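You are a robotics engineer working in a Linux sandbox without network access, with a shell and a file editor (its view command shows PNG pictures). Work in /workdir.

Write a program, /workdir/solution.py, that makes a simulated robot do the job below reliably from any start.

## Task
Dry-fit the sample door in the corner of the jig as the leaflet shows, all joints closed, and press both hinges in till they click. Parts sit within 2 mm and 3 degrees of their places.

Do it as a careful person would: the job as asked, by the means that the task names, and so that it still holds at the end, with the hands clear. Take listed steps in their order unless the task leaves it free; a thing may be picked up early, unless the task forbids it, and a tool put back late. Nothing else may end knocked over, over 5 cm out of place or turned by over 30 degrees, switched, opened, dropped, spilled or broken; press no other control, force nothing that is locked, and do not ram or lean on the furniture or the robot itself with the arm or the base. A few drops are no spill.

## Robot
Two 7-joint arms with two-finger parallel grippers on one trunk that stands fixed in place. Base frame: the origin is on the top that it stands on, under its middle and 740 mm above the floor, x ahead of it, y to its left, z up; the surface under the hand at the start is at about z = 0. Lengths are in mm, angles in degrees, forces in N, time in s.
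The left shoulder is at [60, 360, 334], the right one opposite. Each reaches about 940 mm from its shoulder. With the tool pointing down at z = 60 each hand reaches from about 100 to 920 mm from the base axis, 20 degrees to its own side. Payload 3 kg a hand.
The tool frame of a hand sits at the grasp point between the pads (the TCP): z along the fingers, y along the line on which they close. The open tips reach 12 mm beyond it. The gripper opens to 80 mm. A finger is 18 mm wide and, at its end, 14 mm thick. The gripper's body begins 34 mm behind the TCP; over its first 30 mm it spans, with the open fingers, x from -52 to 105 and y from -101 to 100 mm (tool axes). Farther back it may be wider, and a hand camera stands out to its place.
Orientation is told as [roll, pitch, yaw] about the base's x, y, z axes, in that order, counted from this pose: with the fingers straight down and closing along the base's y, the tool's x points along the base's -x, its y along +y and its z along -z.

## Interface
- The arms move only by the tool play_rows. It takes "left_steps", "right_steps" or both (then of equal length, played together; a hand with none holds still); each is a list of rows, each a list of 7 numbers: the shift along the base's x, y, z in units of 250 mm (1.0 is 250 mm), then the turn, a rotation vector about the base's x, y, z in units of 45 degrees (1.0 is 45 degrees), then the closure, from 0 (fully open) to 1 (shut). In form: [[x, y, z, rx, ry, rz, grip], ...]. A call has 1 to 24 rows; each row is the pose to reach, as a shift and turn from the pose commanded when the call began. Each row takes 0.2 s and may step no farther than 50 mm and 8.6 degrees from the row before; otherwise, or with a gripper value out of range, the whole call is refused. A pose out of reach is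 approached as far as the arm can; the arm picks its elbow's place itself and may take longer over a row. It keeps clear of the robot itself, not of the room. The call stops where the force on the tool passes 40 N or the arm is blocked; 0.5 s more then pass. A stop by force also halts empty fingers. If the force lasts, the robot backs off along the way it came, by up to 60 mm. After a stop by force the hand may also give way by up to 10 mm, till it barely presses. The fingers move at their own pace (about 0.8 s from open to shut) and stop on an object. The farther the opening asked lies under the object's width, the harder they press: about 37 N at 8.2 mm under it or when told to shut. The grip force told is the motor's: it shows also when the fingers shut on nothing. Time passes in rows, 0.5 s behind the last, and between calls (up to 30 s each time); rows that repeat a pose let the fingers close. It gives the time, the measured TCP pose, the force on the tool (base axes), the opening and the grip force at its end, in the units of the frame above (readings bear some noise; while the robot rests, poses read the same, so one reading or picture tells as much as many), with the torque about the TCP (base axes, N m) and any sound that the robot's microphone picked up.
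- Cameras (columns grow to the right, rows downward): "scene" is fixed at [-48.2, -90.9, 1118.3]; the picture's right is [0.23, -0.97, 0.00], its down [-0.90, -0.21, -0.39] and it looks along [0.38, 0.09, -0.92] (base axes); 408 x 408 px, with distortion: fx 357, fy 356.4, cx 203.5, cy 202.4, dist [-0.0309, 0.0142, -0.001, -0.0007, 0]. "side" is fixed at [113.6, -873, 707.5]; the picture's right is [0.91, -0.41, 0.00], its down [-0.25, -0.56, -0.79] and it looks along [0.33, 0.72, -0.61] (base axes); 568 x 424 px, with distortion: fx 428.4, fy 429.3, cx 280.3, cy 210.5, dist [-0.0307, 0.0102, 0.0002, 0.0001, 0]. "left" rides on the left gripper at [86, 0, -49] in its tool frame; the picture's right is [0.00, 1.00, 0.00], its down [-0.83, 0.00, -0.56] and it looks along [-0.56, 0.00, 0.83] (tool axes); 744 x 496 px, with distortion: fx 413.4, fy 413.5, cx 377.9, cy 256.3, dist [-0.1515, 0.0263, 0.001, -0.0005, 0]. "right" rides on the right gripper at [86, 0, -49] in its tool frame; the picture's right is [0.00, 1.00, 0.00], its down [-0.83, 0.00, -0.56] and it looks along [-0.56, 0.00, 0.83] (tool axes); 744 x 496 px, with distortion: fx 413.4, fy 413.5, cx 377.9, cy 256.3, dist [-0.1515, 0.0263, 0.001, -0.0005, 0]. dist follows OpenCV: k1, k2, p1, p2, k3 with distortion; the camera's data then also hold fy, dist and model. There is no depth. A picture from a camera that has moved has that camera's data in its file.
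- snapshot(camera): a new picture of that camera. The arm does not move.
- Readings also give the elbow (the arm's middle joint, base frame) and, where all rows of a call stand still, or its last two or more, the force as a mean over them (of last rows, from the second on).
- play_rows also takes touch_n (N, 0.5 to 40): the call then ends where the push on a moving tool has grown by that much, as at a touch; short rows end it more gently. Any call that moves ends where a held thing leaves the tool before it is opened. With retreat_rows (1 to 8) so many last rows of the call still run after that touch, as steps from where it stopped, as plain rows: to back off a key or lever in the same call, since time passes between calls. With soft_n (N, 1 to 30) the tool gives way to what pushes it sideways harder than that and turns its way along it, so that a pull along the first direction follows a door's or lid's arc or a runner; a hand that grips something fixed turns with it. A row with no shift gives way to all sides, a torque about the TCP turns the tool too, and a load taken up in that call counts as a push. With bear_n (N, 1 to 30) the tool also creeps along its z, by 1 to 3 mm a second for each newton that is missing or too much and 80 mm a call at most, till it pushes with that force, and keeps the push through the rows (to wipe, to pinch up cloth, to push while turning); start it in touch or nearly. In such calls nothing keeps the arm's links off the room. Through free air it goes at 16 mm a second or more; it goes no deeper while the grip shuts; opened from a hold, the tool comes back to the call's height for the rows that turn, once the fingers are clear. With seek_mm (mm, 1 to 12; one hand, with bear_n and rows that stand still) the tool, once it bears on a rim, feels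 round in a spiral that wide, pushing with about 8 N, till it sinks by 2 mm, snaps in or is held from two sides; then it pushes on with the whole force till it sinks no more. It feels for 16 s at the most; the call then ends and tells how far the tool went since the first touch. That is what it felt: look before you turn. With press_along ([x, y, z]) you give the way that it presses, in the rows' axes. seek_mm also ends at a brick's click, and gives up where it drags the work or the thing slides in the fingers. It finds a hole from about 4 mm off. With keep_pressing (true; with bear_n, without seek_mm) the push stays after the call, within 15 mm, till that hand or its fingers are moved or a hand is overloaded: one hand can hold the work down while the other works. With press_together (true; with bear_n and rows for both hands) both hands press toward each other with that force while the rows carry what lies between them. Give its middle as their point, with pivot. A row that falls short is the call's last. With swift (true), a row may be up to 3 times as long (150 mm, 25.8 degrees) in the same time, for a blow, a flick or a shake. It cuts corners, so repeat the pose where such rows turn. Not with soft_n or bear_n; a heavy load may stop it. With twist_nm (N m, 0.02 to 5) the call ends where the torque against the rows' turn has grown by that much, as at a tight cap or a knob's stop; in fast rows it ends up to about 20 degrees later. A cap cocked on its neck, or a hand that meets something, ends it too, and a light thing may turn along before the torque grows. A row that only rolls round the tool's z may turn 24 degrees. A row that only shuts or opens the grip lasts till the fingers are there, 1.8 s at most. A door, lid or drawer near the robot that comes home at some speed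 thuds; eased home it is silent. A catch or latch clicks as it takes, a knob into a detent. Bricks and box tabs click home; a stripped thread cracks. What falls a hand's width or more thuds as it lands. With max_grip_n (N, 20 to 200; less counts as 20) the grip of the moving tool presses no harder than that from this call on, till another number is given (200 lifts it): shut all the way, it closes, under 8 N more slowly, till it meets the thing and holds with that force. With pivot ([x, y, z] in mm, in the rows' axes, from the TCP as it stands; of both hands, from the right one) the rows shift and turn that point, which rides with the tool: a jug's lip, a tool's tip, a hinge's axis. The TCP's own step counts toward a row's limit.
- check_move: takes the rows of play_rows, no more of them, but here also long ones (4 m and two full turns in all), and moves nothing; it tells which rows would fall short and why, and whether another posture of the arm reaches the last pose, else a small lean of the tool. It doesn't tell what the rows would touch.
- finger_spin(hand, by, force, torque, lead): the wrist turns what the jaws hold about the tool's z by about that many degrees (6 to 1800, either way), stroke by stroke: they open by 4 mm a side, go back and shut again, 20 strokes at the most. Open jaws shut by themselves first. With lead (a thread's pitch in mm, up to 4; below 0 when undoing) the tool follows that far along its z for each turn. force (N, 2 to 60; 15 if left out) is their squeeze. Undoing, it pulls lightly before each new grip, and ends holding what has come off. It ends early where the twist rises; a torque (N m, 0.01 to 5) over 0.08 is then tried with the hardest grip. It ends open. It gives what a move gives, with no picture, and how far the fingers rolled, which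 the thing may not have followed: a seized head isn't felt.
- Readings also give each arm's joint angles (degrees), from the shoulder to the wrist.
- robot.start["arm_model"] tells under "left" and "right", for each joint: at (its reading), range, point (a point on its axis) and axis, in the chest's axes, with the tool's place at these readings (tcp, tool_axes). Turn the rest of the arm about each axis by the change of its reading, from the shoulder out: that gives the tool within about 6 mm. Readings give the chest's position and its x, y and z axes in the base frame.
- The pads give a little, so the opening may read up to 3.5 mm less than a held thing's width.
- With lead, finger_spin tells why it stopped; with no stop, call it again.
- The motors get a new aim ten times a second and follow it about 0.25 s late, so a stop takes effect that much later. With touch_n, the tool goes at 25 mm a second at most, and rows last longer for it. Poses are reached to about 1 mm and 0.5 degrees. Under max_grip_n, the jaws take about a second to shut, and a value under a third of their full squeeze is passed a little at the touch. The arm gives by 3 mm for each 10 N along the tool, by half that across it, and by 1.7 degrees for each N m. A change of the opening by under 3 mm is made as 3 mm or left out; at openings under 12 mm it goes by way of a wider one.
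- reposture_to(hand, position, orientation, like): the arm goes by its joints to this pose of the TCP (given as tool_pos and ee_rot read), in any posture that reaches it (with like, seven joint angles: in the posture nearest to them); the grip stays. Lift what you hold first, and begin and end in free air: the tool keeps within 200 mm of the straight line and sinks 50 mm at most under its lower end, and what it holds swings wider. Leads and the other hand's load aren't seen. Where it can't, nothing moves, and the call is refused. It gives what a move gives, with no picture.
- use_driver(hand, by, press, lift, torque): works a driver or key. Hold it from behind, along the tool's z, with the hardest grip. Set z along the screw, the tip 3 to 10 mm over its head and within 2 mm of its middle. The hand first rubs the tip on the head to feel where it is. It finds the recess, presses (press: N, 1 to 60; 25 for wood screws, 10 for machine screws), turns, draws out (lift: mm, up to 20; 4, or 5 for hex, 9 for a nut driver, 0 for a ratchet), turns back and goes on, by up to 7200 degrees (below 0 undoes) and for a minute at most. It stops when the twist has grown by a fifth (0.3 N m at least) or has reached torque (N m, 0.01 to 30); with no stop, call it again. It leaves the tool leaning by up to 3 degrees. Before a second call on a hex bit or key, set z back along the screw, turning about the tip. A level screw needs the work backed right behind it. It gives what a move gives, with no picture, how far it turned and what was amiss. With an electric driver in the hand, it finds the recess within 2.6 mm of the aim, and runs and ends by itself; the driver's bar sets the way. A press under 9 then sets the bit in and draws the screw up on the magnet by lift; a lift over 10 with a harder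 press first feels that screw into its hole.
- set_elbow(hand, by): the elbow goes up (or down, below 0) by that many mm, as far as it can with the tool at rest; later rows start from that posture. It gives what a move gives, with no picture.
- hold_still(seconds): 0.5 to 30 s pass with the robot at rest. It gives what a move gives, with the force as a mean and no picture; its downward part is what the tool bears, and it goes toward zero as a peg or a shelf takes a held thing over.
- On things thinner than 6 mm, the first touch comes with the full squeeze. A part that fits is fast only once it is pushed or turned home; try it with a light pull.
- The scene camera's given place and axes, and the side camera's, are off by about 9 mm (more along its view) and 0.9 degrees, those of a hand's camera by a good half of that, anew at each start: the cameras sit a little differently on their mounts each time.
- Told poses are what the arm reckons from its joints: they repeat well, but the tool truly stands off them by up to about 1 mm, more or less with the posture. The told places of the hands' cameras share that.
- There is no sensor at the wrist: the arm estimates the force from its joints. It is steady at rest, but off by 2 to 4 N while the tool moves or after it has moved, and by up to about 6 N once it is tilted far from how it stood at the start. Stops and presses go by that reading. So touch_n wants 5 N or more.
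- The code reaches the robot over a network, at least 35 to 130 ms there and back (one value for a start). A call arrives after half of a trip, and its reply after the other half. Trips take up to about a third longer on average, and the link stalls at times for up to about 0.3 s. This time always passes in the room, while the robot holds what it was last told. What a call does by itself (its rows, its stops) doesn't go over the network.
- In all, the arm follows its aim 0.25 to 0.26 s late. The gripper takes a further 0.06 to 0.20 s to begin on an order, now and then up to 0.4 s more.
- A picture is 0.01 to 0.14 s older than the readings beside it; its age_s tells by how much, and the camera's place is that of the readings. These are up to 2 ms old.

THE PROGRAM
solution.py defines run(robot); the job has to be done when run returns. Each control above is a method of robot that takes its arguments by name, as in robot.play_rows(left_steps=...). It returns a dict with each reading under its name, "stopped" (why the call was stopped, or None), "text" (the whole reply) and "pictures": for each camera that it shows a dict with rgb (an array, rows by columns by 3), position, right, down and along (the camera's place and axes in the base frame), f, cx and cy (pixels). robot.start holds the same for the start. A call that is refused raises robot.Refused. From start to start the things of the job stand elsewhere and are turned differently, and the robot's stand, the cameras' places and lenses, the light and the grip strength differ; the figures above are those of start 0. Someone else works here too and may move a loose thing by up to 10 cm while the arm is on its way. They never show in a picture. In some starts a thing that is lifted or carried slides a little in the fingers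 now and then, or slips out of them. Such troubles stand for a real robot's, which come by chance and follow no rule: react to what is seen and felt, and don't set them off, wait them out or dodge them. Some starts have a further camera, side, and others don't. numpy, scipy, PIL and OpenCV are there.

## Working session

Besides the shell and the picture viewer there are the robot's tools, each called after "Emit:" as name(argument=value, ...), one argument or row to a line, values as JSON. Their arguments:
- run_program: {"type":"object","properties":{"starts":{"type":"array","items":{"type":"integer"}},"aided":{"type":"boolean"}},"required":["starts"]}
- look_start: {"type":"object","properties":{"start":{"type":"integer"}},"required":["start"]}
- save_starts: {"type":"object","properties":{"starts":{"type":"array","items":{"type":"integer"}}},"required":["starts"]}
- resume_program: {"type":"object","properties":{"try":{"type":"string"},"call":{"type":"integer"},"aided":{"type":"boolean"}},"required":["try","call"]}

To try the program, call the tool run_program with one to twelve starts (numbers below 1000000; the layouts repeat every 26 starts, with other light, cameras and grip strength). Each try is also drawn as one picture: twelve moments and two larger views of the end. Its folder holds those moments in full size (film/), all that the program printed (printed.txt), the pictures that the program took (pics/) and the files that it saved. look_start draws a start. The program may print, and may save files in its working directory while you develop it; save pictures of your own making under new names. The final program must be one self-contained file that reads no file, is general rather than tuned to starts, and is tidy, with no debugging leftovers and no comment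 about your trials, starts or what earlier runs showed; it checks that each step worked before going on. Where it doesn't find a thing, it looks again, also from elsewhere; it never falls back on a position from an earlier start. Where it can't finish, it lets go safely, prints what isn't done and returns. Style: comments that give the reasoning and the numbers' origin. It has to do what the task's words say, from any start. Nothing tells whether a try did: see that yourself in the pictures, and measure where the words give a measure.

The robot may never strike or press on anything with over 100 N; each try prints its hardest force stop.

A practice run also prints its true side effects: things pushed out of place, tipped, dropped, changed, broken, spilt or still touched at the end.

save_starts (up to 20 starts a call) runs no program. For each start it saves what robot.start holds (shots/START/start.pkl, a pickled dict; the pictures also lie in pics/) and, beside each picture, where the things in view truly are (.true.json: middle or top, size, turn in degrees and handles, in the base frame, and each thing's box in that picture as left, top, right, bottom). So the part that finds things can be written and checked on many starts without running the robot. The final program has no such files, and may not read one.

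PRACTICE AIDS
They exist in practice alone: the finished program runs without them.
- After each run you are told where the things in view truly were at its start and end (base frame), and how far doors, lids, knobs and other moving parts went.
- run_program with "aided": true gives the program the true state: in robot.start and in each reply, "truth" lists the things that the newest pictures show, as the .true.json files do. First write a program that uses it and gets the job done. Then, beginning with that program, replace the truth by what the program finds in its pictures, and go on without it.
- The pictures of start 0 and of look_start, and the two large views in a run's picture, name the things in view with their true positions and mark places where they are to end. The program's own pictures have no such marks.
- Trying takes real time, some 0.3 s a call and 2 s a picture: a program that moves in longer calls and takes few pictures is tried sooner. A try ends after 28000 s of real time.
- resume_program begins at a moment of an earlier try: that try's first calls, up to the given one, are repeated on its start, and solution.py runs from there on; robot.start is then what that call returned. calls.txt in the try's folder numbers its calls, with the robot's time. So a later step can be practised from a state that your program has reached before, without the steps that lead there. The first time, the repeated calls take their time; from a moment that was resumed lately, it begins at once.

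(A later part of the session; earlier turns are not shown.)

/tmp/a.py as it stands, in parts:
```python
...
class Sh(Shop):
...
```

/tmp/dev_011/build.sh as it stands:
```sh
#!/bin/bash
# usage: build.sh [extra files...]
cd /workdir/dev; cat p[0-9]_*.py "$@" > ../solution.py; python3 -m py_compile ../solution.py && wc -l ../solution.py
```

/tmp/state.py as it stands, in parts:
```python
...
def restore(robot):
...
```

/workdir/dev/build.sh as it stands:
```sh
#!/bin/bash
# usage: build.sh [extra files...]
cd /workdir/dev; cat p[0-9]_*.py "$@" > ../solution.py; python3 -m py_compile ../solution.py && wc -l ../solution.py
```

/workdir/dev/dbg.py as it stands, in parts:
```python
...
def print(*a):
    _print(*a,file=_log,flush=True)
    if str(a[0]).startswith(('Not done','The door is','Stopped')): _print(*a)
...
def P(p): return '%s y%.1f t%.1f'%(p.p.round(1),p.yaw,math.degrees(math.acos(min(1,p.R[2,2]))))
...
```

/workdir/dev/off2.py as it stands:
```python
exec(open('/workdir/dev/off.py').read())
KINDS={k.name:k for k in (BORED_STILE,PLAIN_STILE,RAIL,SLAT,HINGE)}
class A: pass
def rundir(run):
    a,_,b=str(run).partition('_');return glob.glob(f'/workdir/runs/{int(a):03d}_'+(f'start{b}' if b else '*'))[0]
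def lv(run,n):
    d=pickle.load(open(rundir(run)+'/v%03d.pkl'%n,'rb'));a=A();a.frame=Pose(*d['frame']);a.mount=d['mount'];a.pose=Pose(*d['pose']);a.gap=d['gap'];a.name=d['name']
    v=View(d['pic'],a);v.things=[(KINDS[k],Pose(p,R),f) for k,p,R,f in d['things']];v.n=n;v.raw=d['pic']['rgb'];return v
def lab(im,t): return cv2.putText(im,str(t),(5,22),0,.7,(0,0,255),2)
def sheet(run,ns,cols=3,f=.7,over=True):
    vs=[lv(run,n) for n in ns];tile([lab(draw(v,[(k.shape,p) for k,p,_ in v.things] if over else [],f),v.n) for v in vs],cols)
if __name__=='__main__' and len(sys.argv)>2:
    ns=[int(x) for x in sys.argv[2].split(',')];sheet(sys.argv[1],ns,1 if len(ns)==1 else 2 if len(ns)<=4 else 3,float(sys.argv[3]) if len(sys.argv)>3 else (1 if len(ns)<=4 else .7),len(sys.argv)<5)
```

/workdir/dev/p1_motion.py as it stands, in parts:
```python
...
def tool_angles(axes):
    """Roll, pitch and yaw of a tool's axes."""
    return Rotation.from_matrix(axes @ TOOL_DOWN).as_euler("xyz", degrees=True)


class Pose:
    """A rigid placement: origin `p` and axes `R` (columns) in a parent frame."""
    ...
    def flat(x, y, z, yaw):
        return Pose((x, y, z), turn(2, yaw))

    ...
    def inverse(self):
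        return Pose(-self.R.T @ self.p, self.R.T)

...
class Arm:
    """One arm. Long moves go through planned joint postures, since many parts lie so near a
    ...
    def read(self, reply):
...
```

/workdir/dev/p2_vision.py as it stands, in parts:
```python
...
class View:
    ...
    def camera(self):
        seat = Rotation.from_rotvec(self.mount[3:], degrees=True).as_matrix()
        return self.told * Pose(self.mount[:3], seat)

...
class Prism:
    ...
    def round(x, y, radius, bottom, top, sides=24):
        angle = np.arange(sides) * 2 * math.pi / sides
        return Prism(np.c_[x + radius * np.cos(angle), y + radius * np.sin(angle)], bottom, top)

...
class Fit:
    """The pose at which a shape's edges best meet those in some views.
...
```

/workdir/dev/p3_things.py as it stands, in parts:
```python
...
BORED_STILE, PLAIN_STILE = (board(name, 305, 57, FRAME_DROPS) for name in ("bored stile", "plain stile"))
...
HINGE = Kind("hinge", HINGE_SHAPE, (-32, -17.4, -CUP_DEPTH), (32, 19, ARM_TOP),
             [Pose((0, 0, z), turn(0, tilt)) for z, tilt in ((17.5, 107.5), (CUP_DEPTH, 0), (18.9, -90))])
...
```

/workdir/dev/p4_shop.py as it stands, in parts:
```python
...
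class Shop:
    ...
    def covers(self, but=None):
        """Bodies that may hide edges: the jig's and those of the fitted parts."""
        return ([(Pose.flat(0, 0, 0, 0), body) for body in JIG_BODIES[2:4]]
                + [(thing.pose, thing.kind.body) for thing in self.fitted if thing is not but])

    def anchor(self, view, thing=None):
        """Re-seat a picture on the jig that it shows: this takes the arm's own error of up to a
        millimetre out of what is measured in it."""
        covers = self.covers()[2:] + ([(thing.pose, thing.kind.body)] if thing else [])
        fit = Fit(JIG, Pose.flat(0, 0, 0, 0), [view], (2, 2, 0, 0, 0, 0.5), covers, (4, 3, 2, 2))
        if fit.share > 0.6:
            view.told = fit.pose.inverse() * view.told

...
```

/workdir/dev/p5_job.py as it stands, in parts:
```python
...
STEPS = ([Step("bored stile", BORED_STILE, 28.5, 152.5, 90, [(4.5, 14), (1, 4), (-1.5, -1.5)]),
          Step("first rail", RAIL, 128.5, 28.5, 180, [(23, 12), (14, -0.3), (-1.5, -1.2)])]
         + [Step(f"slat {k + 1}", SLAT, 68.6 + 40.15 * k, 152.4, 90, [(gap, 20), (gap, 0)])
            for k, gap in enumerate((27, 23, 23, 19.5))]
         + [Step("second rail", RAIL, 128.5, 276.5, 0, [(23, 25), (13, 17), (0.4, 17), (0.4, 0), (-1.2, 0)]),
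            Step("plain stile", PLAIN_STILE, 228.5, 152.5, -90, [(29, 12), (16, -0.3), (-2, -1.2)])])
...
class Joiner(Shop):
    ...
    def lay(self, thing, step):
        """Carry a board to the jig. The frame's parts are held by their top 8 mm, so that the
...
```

View /tmp/l.png

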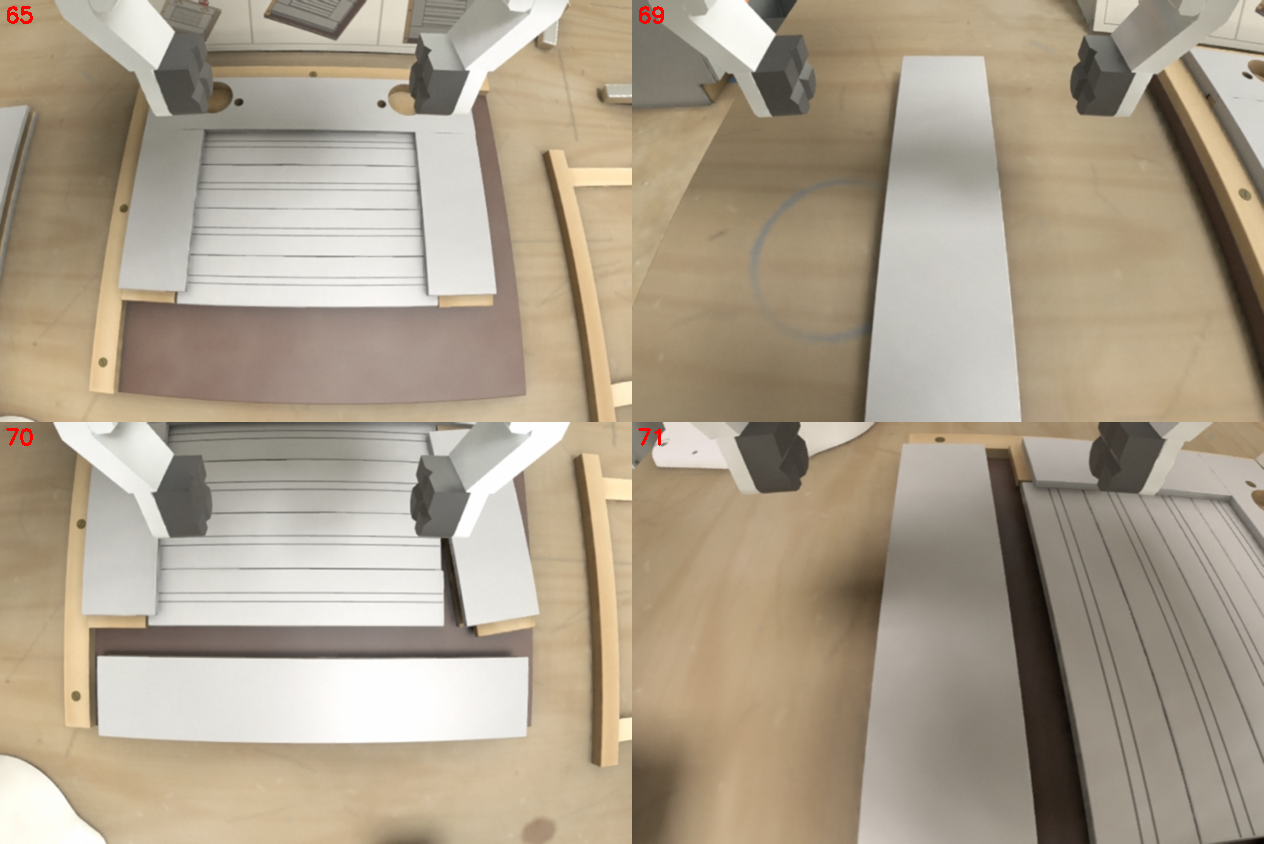

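```bash
cd /workdir; grep snapshot runs/022_start124/calls.txt | sed -n 66,72p; sed -n 436,452p runs/022_start124/calls.txt; python3 dev/mkres.py 22_124 68 > /tmp/state.py; cat > /tmp/m3.py <<'E'
def run(robot):
    j=restore(robot);t=[t for t in j.loose if t.kind is PLAIN_STILE][0];t.pose=Pose.flat(165,-178.5,19,-177.9);t.groove_known=True;j.target=t
    old=Arm.reposture
    def rp(self,q):
        old(self,q)
        if j.held:
            o=robot.snapshot(camera='scene');th,g=j.held
            print('held',P(self.pose*g.inverse()),'F',self.force.round(1),'M',self.reply[self.name+'_moment'],self.joints.round(),'grip',g.p,tool_angles(g.R))
            for x in o.get('truth',[]):
                if 'rail' in x['name'] or 'stile' in x['name']: print('    ',{k:v for k,v in x.items() if k!='box'})
    Arm.reposture=rp
    try: j.lay(t,STEPS[7])
    except Trouble: pass
E
dev/build.sh dbg.py /tmp/state.py /tmp/m3.py
```

```text
432 659.7 s snapshot
435 664.4 s snapshot
437 667.5 s snapshot
439 669.6 s snapshot
445 681.9 s snapshot
465 710.6 s snapshot
471 721.6 s snapshot
436 667.3 s reposture_to
437 667.5 s snapshot
438 669.4 s reposture_to
439 669.6 s snapshot
440 673.9 s reposture_to
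441 675.9 s reposture_to
442 678.5 s reposture_to
443 680.5 s reposture_to
444 681.8 s play_rows
445 681.9 s snapshot
446 683.3 s play_rows
447 684.9 s play_rows
448 686.6 s play_rows
449 688.5 s play_rows
450 689.9 s reposture_to
451 691.5 s reposture_to
452 693.2 s reposture_to
1967 ../solution.py
```

Emit:
resume_program(
  try="022_start124",
  call=439,
  aided=true,
)

```text
start 124: the program ran to its end; ended at 703 s after 26 calls; force stops 0; side effects: none; picture: runs/023_start124/film.png
truly, at the start (base frame, mm): bored stile middle [310.0, 336.0, 10.0], turned -1.0 degrees; door rail middle [208.0, 537.0, 10.0], turned -5.0 degrees; door rail middle [405.0, 541.0, 10.0], turned 11.0 degrees; plain stile middle [283.0, 437.0, 10.0], turned 2.0 degrees; beaded slat middle [155.0, -216.0, 15.0], turned -86.0 degrees; beaded slat middle [225.0, -215.0, 15.0], turned -88.0 degrees; beaded slat middle [295.0, -209.0, 15.0], turned -86.0 degrees; beaded slat middle [365.0, -207.0, 15.0], turned -88.0 degrees; cup hinge middle [467.0, -276.0, 9.0], turned 175.0 degrees; cup hinge middle [575.0, -181.0, 9.0], turned -102.0 degrees; leaflet middle [604.0, 103.0, 133.0], turned -90.0 degrees; battery pack middle [880.0, -280.0, 297.0], turned -130.0 degrees; moisture meter power button middle [845.0, 30.0, 191.0], slid to -0.0 (shut 0.0, open 3.0); laser measure read button middle [910.0, -70.0, 189.0], slid to -0.0 (shut 0.0, open 3.0); palm sander middle [907.0, -247.0, 221.0], turned -130.0 degrees; moisture meter middle [876.0, 30.0, 174.0], turned 0.0 degrees
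truly, at the end (base frame, mm): bored stile middle [422.0, 107.0, 22.0], turned -90.0 degrees; door rail middle [319.0, -27.0, 22.0], turned -172.0 degrees; door rail middle [322.0, 231.0, 22.0], turned 0.0 degrees; plain stile middle [193.0, 95.0, 22.0], turned 90.0 degrees; beaded slat middle [263.0, 106.0, 21.0], turned 90.0 degrees; beaded slat middle [303.0, 108.0, 21.0], turned 90.0 degrees; beaded slat middle [343.0, 107.0, 21.0], turned -90.0 degrees; beaded slat middle [383.0, 107.0, 21.0], turned -90.0 degrees; cup hinge middle [467.0, -276.0, 9.0], turned 175.0 degrees; cup hinge middle [575.0, -181.0, 9.0], turned -102.0 degrees; slat rest middle [263.0, -213.0, 6.0], turned -88.0 degrees; leg mount middle [337.0, -552.0, 28.0], turned 0.0 degrees; leg mount middle [223.0, -552.0, 28.0], turned 0.0 degrees; leg mount middle [337.0, -472.0, 28.0], turned 0.0 degrees; leaflet middle [604.0, 103.0, 133.0], turned -90.0 degrees; drilled board middle [280.0, -512.0, 10.0], turned -90.0 degrees
truly, parts that move: moisture meter power button slides from 0 (shut) to 3 (open) mm: -0 at the start, -0 to -0 on the way, -0 at the end; laser measure read button slides from 0 (shut) to 3 (open) mm: -0 at the start, -0 to -0 on the way, -0 at the end; sander pad turns from 0 (shut) to 360 (open) degrees: -0 at the start, -0 to -0 on the way, -0 at the end; line laser switch turns from 0 (shut) to 50 (open) degrees: -0 at the start, -0 to -0 on the way, -0 at the end
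```

```bash
cd /workdir; cut -c1-220 runs/023_start124/log.txt; ls runs/023_start124/pics | head -40
```

```text
 > lay
  glide cost 14.5
held [ 145.5 -110.   106.6] y-168.9 t0.2 F [-0.5  0.4 -1.4] M [-0.1, 0.01, 0.01] [ -59.   13.   65.  152.  152.  -25. -138.] grip [15.  0.  4.] [0. 0. 0.]
     {'name': 'bored stile', 'centre': [422.0, 107.0, 22.0], 'size': [305.0, 57.0, 19.0], 'yaw': -90.0, 'tilt': 0, 'foot_top_z': [12.0, 31.0]}
     {'name': 'door rail', 'centre': [322.0, -17.0, 22.0], 'size': [161.0, 57.0, 19.0], 'yaw': -180.0, 'tilt': 0, 'foot_top_z': [12.0, 31.0]}
     {'name': 'door rail', 'centre': [322.0, 231.0, 22.0], 'size': [161.0, 57.0, 19.0], 'yaw': 0.0, 'tilt': 0, 'foot_top_z': [12.0, 31.0]}
     {'name': 'plain stile', 'centre': [308.0, 370.0, 91.0], 'size': [305.0, 57.0, 19.0], 'yaw': 10.0, 'tilt': 23, 'foot_top_z': [23.0, 160.0]}
held [143.2 -38.8 106.7] y-147.3 t0.1 F [-2.1  0.4 -3. ] M [-0.08, 0.28, -0.02] [ -39.   12.   58.  150.  155.  -25. -105.] grip [15.  0.  4.] [0. 0. 0.]
     {'name': 'bored stile', 'centre': [422.0, 107.0, 22.0], 'size': [305.0, 57.0, 19.0], 'yaw': -90.0, 'tilt': 0, 'foot_top_z': [12.0, 31.0]}
     {'name': 'door rail', 'centre': [322.0, -17.0, 22.0], 'size': [161.0, 57.0, 19.0], 'yaw': -180.0, 'tilt': 0, 'foot_top_z': [12.0, 31.0]}
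     {'name': 'door rail', 'centre': [322.0, 231.0, 22.0], 'size': [161.0, 57.0, 19.0], 'yaw': 0.0, 'tilt': 0, 'foot_top_z': [12.0, 31.0]}
     {'name': 'plain stile', 'centre': [310.0, 301.0, 92.0], 'size': [305.0, 57.0, 19.0], 'yaw': 32.0, 'tilt': 23, 'foot_top_z': [23.0, 160.0]}
held [160.5  30.9 106.8] y-121.4 t0.2 F [ 0.3 -1.2 -2.2] M [-0.16, -0.02, 0.06] [-24.  13.  58. 150. 154. -25. -64.] grip [15.  0.  4.] [0. 0. 0.]
     {'name': 'bored stile', 'centre': [422.0, 107.0, 22.0], 'size': [305.0, 57.0, 19.0], 'yaw': -90.0, 'tilt': 0, 'foot_top_z': [12.0, 31.0]}
     {'name': 'door rail', 'centre': [322.0, -17.0, 22.0], 'size': [161.0, 57.0, 19.0], 'yaw': -180.0, 'tilt': 0, 'foot_top_z': [12.0, 31.0]}
     {'name': 'door rail', 'centre': [322.0, 231.0, 22.0], 'size': [161.0, 57.0, 19.0], 'yaw': 0.0, 'tilt': 0, 'foot_top_z': [12.0, 31.0]}
     {'name': 'plain stile', 'centre': [291.0, 233.0, 92.0], 'size': [305.0, 57.0, 19.0], 'yaw': 58.0, 'tilt': 23, 'foot_top_z': [24.0, 160.0]}
held [197.4  98.9 106.6] y-99.4 t0.1 F [ 0.8 -0.3 -1.6] M [-0.08, 0.07, -0.01] [ -2.  12.  52. 149. 157. -25. -29.] grip [15.  0.  4.] [0. 0. 0.]
     {'name': 'bored stile', 'centre': [422.0, 107.0, 22.0], 'size': [305.0, 57.0, 19.0], 'yaw': -90.0, 'tilt': 0, 'foot_top_z': [12.0, 31.0]}
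     {'name': 'door rail', 'centre': [322.0, -17.0, 22.0], 'size': [161.0, 57.0, 19.0], 'yaw': -180.0, 'tilt': 0, 'foot_top_z': [12.0, 31.0]}
     {'name': 'door rail', 'centre': [322.0, 231.0, 22.0], 'size': [161.0, 57.0, 19.0], 'yaw': 0.0, 'tilt': 0, 'foot_top_z': [12.0, 31.0]}
     {'name': 'plain stile', 'centre': [253.0, 165.0, 91.0], 'size': [305.0, 57.0, 19.0], 'yaw': 80.0, 'tilt': 22, 'foot_top_z': [24.0, 158.0]}
held [258.6 164.4 101.1] y-90.3 t0.1 F [ 0.5  0.6 -1.3] M [-0.01, -0.02, 0.0] [ 22.  14.  48. 147. 154. -26.   2.] grip [15.  0.  4.] [0. 0. 0.]
     {'name': 'bored stile', 'centre': [422.0, 107.0, 22.0], 'size': [305.0, 57.0, 19.0], 'yaw': -90.0, 'tilt': 0, 'foot_top_z': [12.0, 31.0]}
     {'name': 'door rail', 'centre': [319.0, -27.0, 22.0], 'size': [161.0, 57.0, 19.0], 'yaw': -172.0, 'tilt': 0, 'foot_top_z': [12.0, 31.0]}
     {'name': 'door rail', 'centre': [322.0, 231.0, 22.0], 'size': [161.0, 57.0, 19.0], 'yaw': 0.0, 'tilt': 0, 'foot_top_z': [12.0, 31.0]}
     {'name': 'plain stile', 'centre': [192.0, 99.0, 86.0], 'size': [305.0, 57.0, 19.0], 'yaw': 89.0, 'tilt': 22, 'foot_top_z': [21.0, 152.0]}
489_left.json
489_left.png
495_left.json
495_left.png
501_scene.json
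501_scene.png
503_scene.json
503_scene.png
505_scene.json
505_scene.png
507_scene.json
507_scene.png
509_scene.json
509_scene.png
```

```bash
cd /workdir; dev/build.sh >/dev/null; cat dev/off.py | head -20; cat > /tmp/rv.py <<'E'
exec(open('/tmp/a.py').read())
import os
for run in sys.argv[1:]:
    for f in sorted(glob.glob(rundir(run)+'/v*.pkl')):
        n=int(f[-7:-4])
        if n<20: continue
        v=lv(run,n)
        if abs(v.camera.p[2]-300)>22 or not any(x[2] for x in v.things): continue
        sh=Sh(v);sh.anchor(v);out=[]
        bs=[t for t in sh.fitted if t.kind is not HINGE]
        for t,s in zip(bs,STEPS):
            fit=Fit(s.kind.shape,s.place,[v],(5,5,0,0,0,2),sh.covers(t))
            g=s.kind.shape.group;S,H=np.bincount(g,fit.shown),np.bincount(g,fit.hits)
            if fit.worst<.6 and (S>5).any(): out.append('%s[%s]'%(s.name,' '.join('%d/%d'%(h,x) for h,x in zip(H,S))))
        print(run,n,len(bs),*out)
E
ls runs | grep ^022; (python3 /tmp/rv.py 22_108 22_112 22_114 22_115 22_116 22_117 > /tmp/r1 &  python3 /tmp/rv.py 22_119 22_120 22_121 22_123 22_124 22_126 > /tmp/r2; wait); cat /tmp/r1 /tmp/r2 | wc -l; cat /tmp/r1 /tmp/r2 | grep "\["
```

```text
import sys,pickle,glob,json,os,time
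exec(''.join(open(n).read() for n in sorted(glob.glob('/workdir/dev/p[0-9]_*.py'))))
np.set_printoptions(suppress=True,precision=2,linewidth=160)
class FakeArm:
    def __init__(s,pic,mount,gap=80):
        s.frame=Pose.flat(0,0,0,0);s.mount=mount
        u,_,vt=np.linalg.svd(np.c_[pic['right'],pic['down'],pic['along']])
        cam=Pose(pic['position'],u@vt);seat=Pose(CAMERA_AT,np.c_[(0,1,0),(-.827,0,-.562),(-.562,0,.827)])
        s.pose=cam*seat.inverse();s.gap=gap
def load(f,mounts,n=None,gap=80):
    pic,o=pickle.load(open(f,'rb'));b=os.path.basename(f)
    n=n or o.get('arm') or ('left' if b.startswith(('parts','stile','rail','g')) or (b[0]=='l' and b[1].isdigit()) else 'right')
    return View(pic,FakeArm(pic,mounts[n],gap))
def draw(v,items,f=2,crop=None,covers=()):
    im=cv2.resize(np.clip(255*(v.rgb/255)**.8,0,255).astype(np.uint8),None,fx=f,fy=f,interpolation=cv2.INTER_CUBIC);allp=[]
    for shape,pose in items:
        k=shape.samples(pose,v,covers);px=v.project(pose(shape.points[k]));allp+=list(px)
        for x,y in px: cv2.circle(im,(int((x+.5)*f),int((y+.5)*f)),1,(0,255,0),-1)
    if crop:
        c=(np.mean(allp,0)*f).astype(int) if allp else (0,0);im=np.pad(im,((crop,crop),(crop,crop),(0,0)))[c[1]:c[1]+2*crop,c[0]:c[0]+2*crop]
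022_start108
022_start112
022_start114
022_start115
022_start116
022_start117
022_start119
022_start120
022_start121
022_start123
022_start124
022_start126
164
22_114 59 6 slat 2[0/0 0/10 0/0 0/0] slat 3[0/0 0/10 0/0 0/0]
22_114 62 6 slat 2[1/1 0/10 50/50 0/0] slat 3[0/0 0/10 0/0 0/0]
22_114 71 6 slat 2[0/1 0/10 50/50 0/0] slat 3[0/0 0/10 0/0 0/0]
22_114 79 6 slat 2[50/50 0/10 0/20 0/0] slat 3[0/0 0/10 0/0 0/0]
22_114 82 6 slat 2[5/5 0/10 0/0 0/0] slat 3[0/0 0/10 0/0 0/0]
22_114 85 6 slat 2[1/1 0/10 0/0 0/0] slat 3[0/0 0/10 0/0 0/0] slat 4[52/52 10/10 19/36 0/0]
22_114 93 6 first rail[21/36 0/0 36/36 14/14] slat 2[1/1 0/10 0/0 0/0] slat 3[0/0 0/10 0/0 0/0]
22_114 103 6 slat 2[1/1 0/10 42/42 0/0] slat 3[0/0 0/10 0/0 0/0]
22_114 113 6 slat 2[1/1 0/10 49/50 0/0] slat 3[0/0 0/10 0/0 0/0] slat 4[52/52 10/10 14/43 0/0]
22_114 124 6 slat 1[0/0 0/7 0/0 0/0] slat 2[1/1 0/10 0/0 0/0] slat 3[0/0 0/10 0/0 0/0]
22_114 140 6 slat 2[1/1 0/10 0/0 0/0] slat 3[0/0 0/10 0/0 0/0]
22_114 145 6 slat 1[50/50 0/7 0/0 0/0] slat 2[1/1 0/10 0/0 0/0] slat 3[0/0 0/10 49/50 0/0]
22_114 155 6 slat 2[1/1 0/10 0/0 0/0] slat 3[0/0 0/10 49/50 0/0]
22_119 47 5 first rail[18/36 0/0 35/36 14/14]
22_119 52 6 first rail[18/36 0/0 35/36 14/14]
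22_119 71 6 first rail[19/36 0/0 35/36 14/14]
22_119 81 6 first rail[21/36 0/0 36/36 14/14]
22_121 65 5 slat 3[50/50 0/10 0/0 0/0]
22_121 69 5 slat 3[50/50 0/10 0/0 0/0]
22_121 73 5 slat 3[50/50 0/10 0/0 0/0]
22_121 80 5 slat 3[50/50 0/10 0/0 0/0]
22_121 84 5 slat 3[50/50 0/10 0/0 0/0]
22_121 88 5 slat 3[50/50 0/10 0/0 0/0]
22_121 95 5 slat 3[50/50 0/10 0/0 0/0]
22_121 100 6 slat 3[0/0 0/10 0/0 0/0]
22_121 109 6 slat 3[0/0 0/10 0/0 0/0]
22_124 133 7 second rail[8/36 6/14 2/36 3/14]
22_124 140 7 second rail[5/36 3/14 3/36 6/14]
22_124 146 7 second rail[4/36 3/14 3/36 8/14]
22_124 167 7 second rail[5/36 5/14 1/36 5/14]
22_124 193 8 bored stile[48/62 0/7 47/47 0/7]
22_124 202 8 bored stile[48/48 0/14 60/76 0/14]
22_124 207 8 bored stile[48/48 0/14 24/27 0/14]
22_124 212 8 bored stile[13/13 0/14 16/18 0/14]
22_124 217 8 bored stile[40/40 0/14 59/67 0/0]
22_124 220 8 bored stile[14/14 0/14 16/18 0/14]
22_124 225 8 bored stile[48/48 0/14 25/29 0/14]
22_124 230 8 bored stile[48/48 0/14 24/27 0/14]
22_124 235 8 bored stile[48/48 0/14 62/76 0/14]
```

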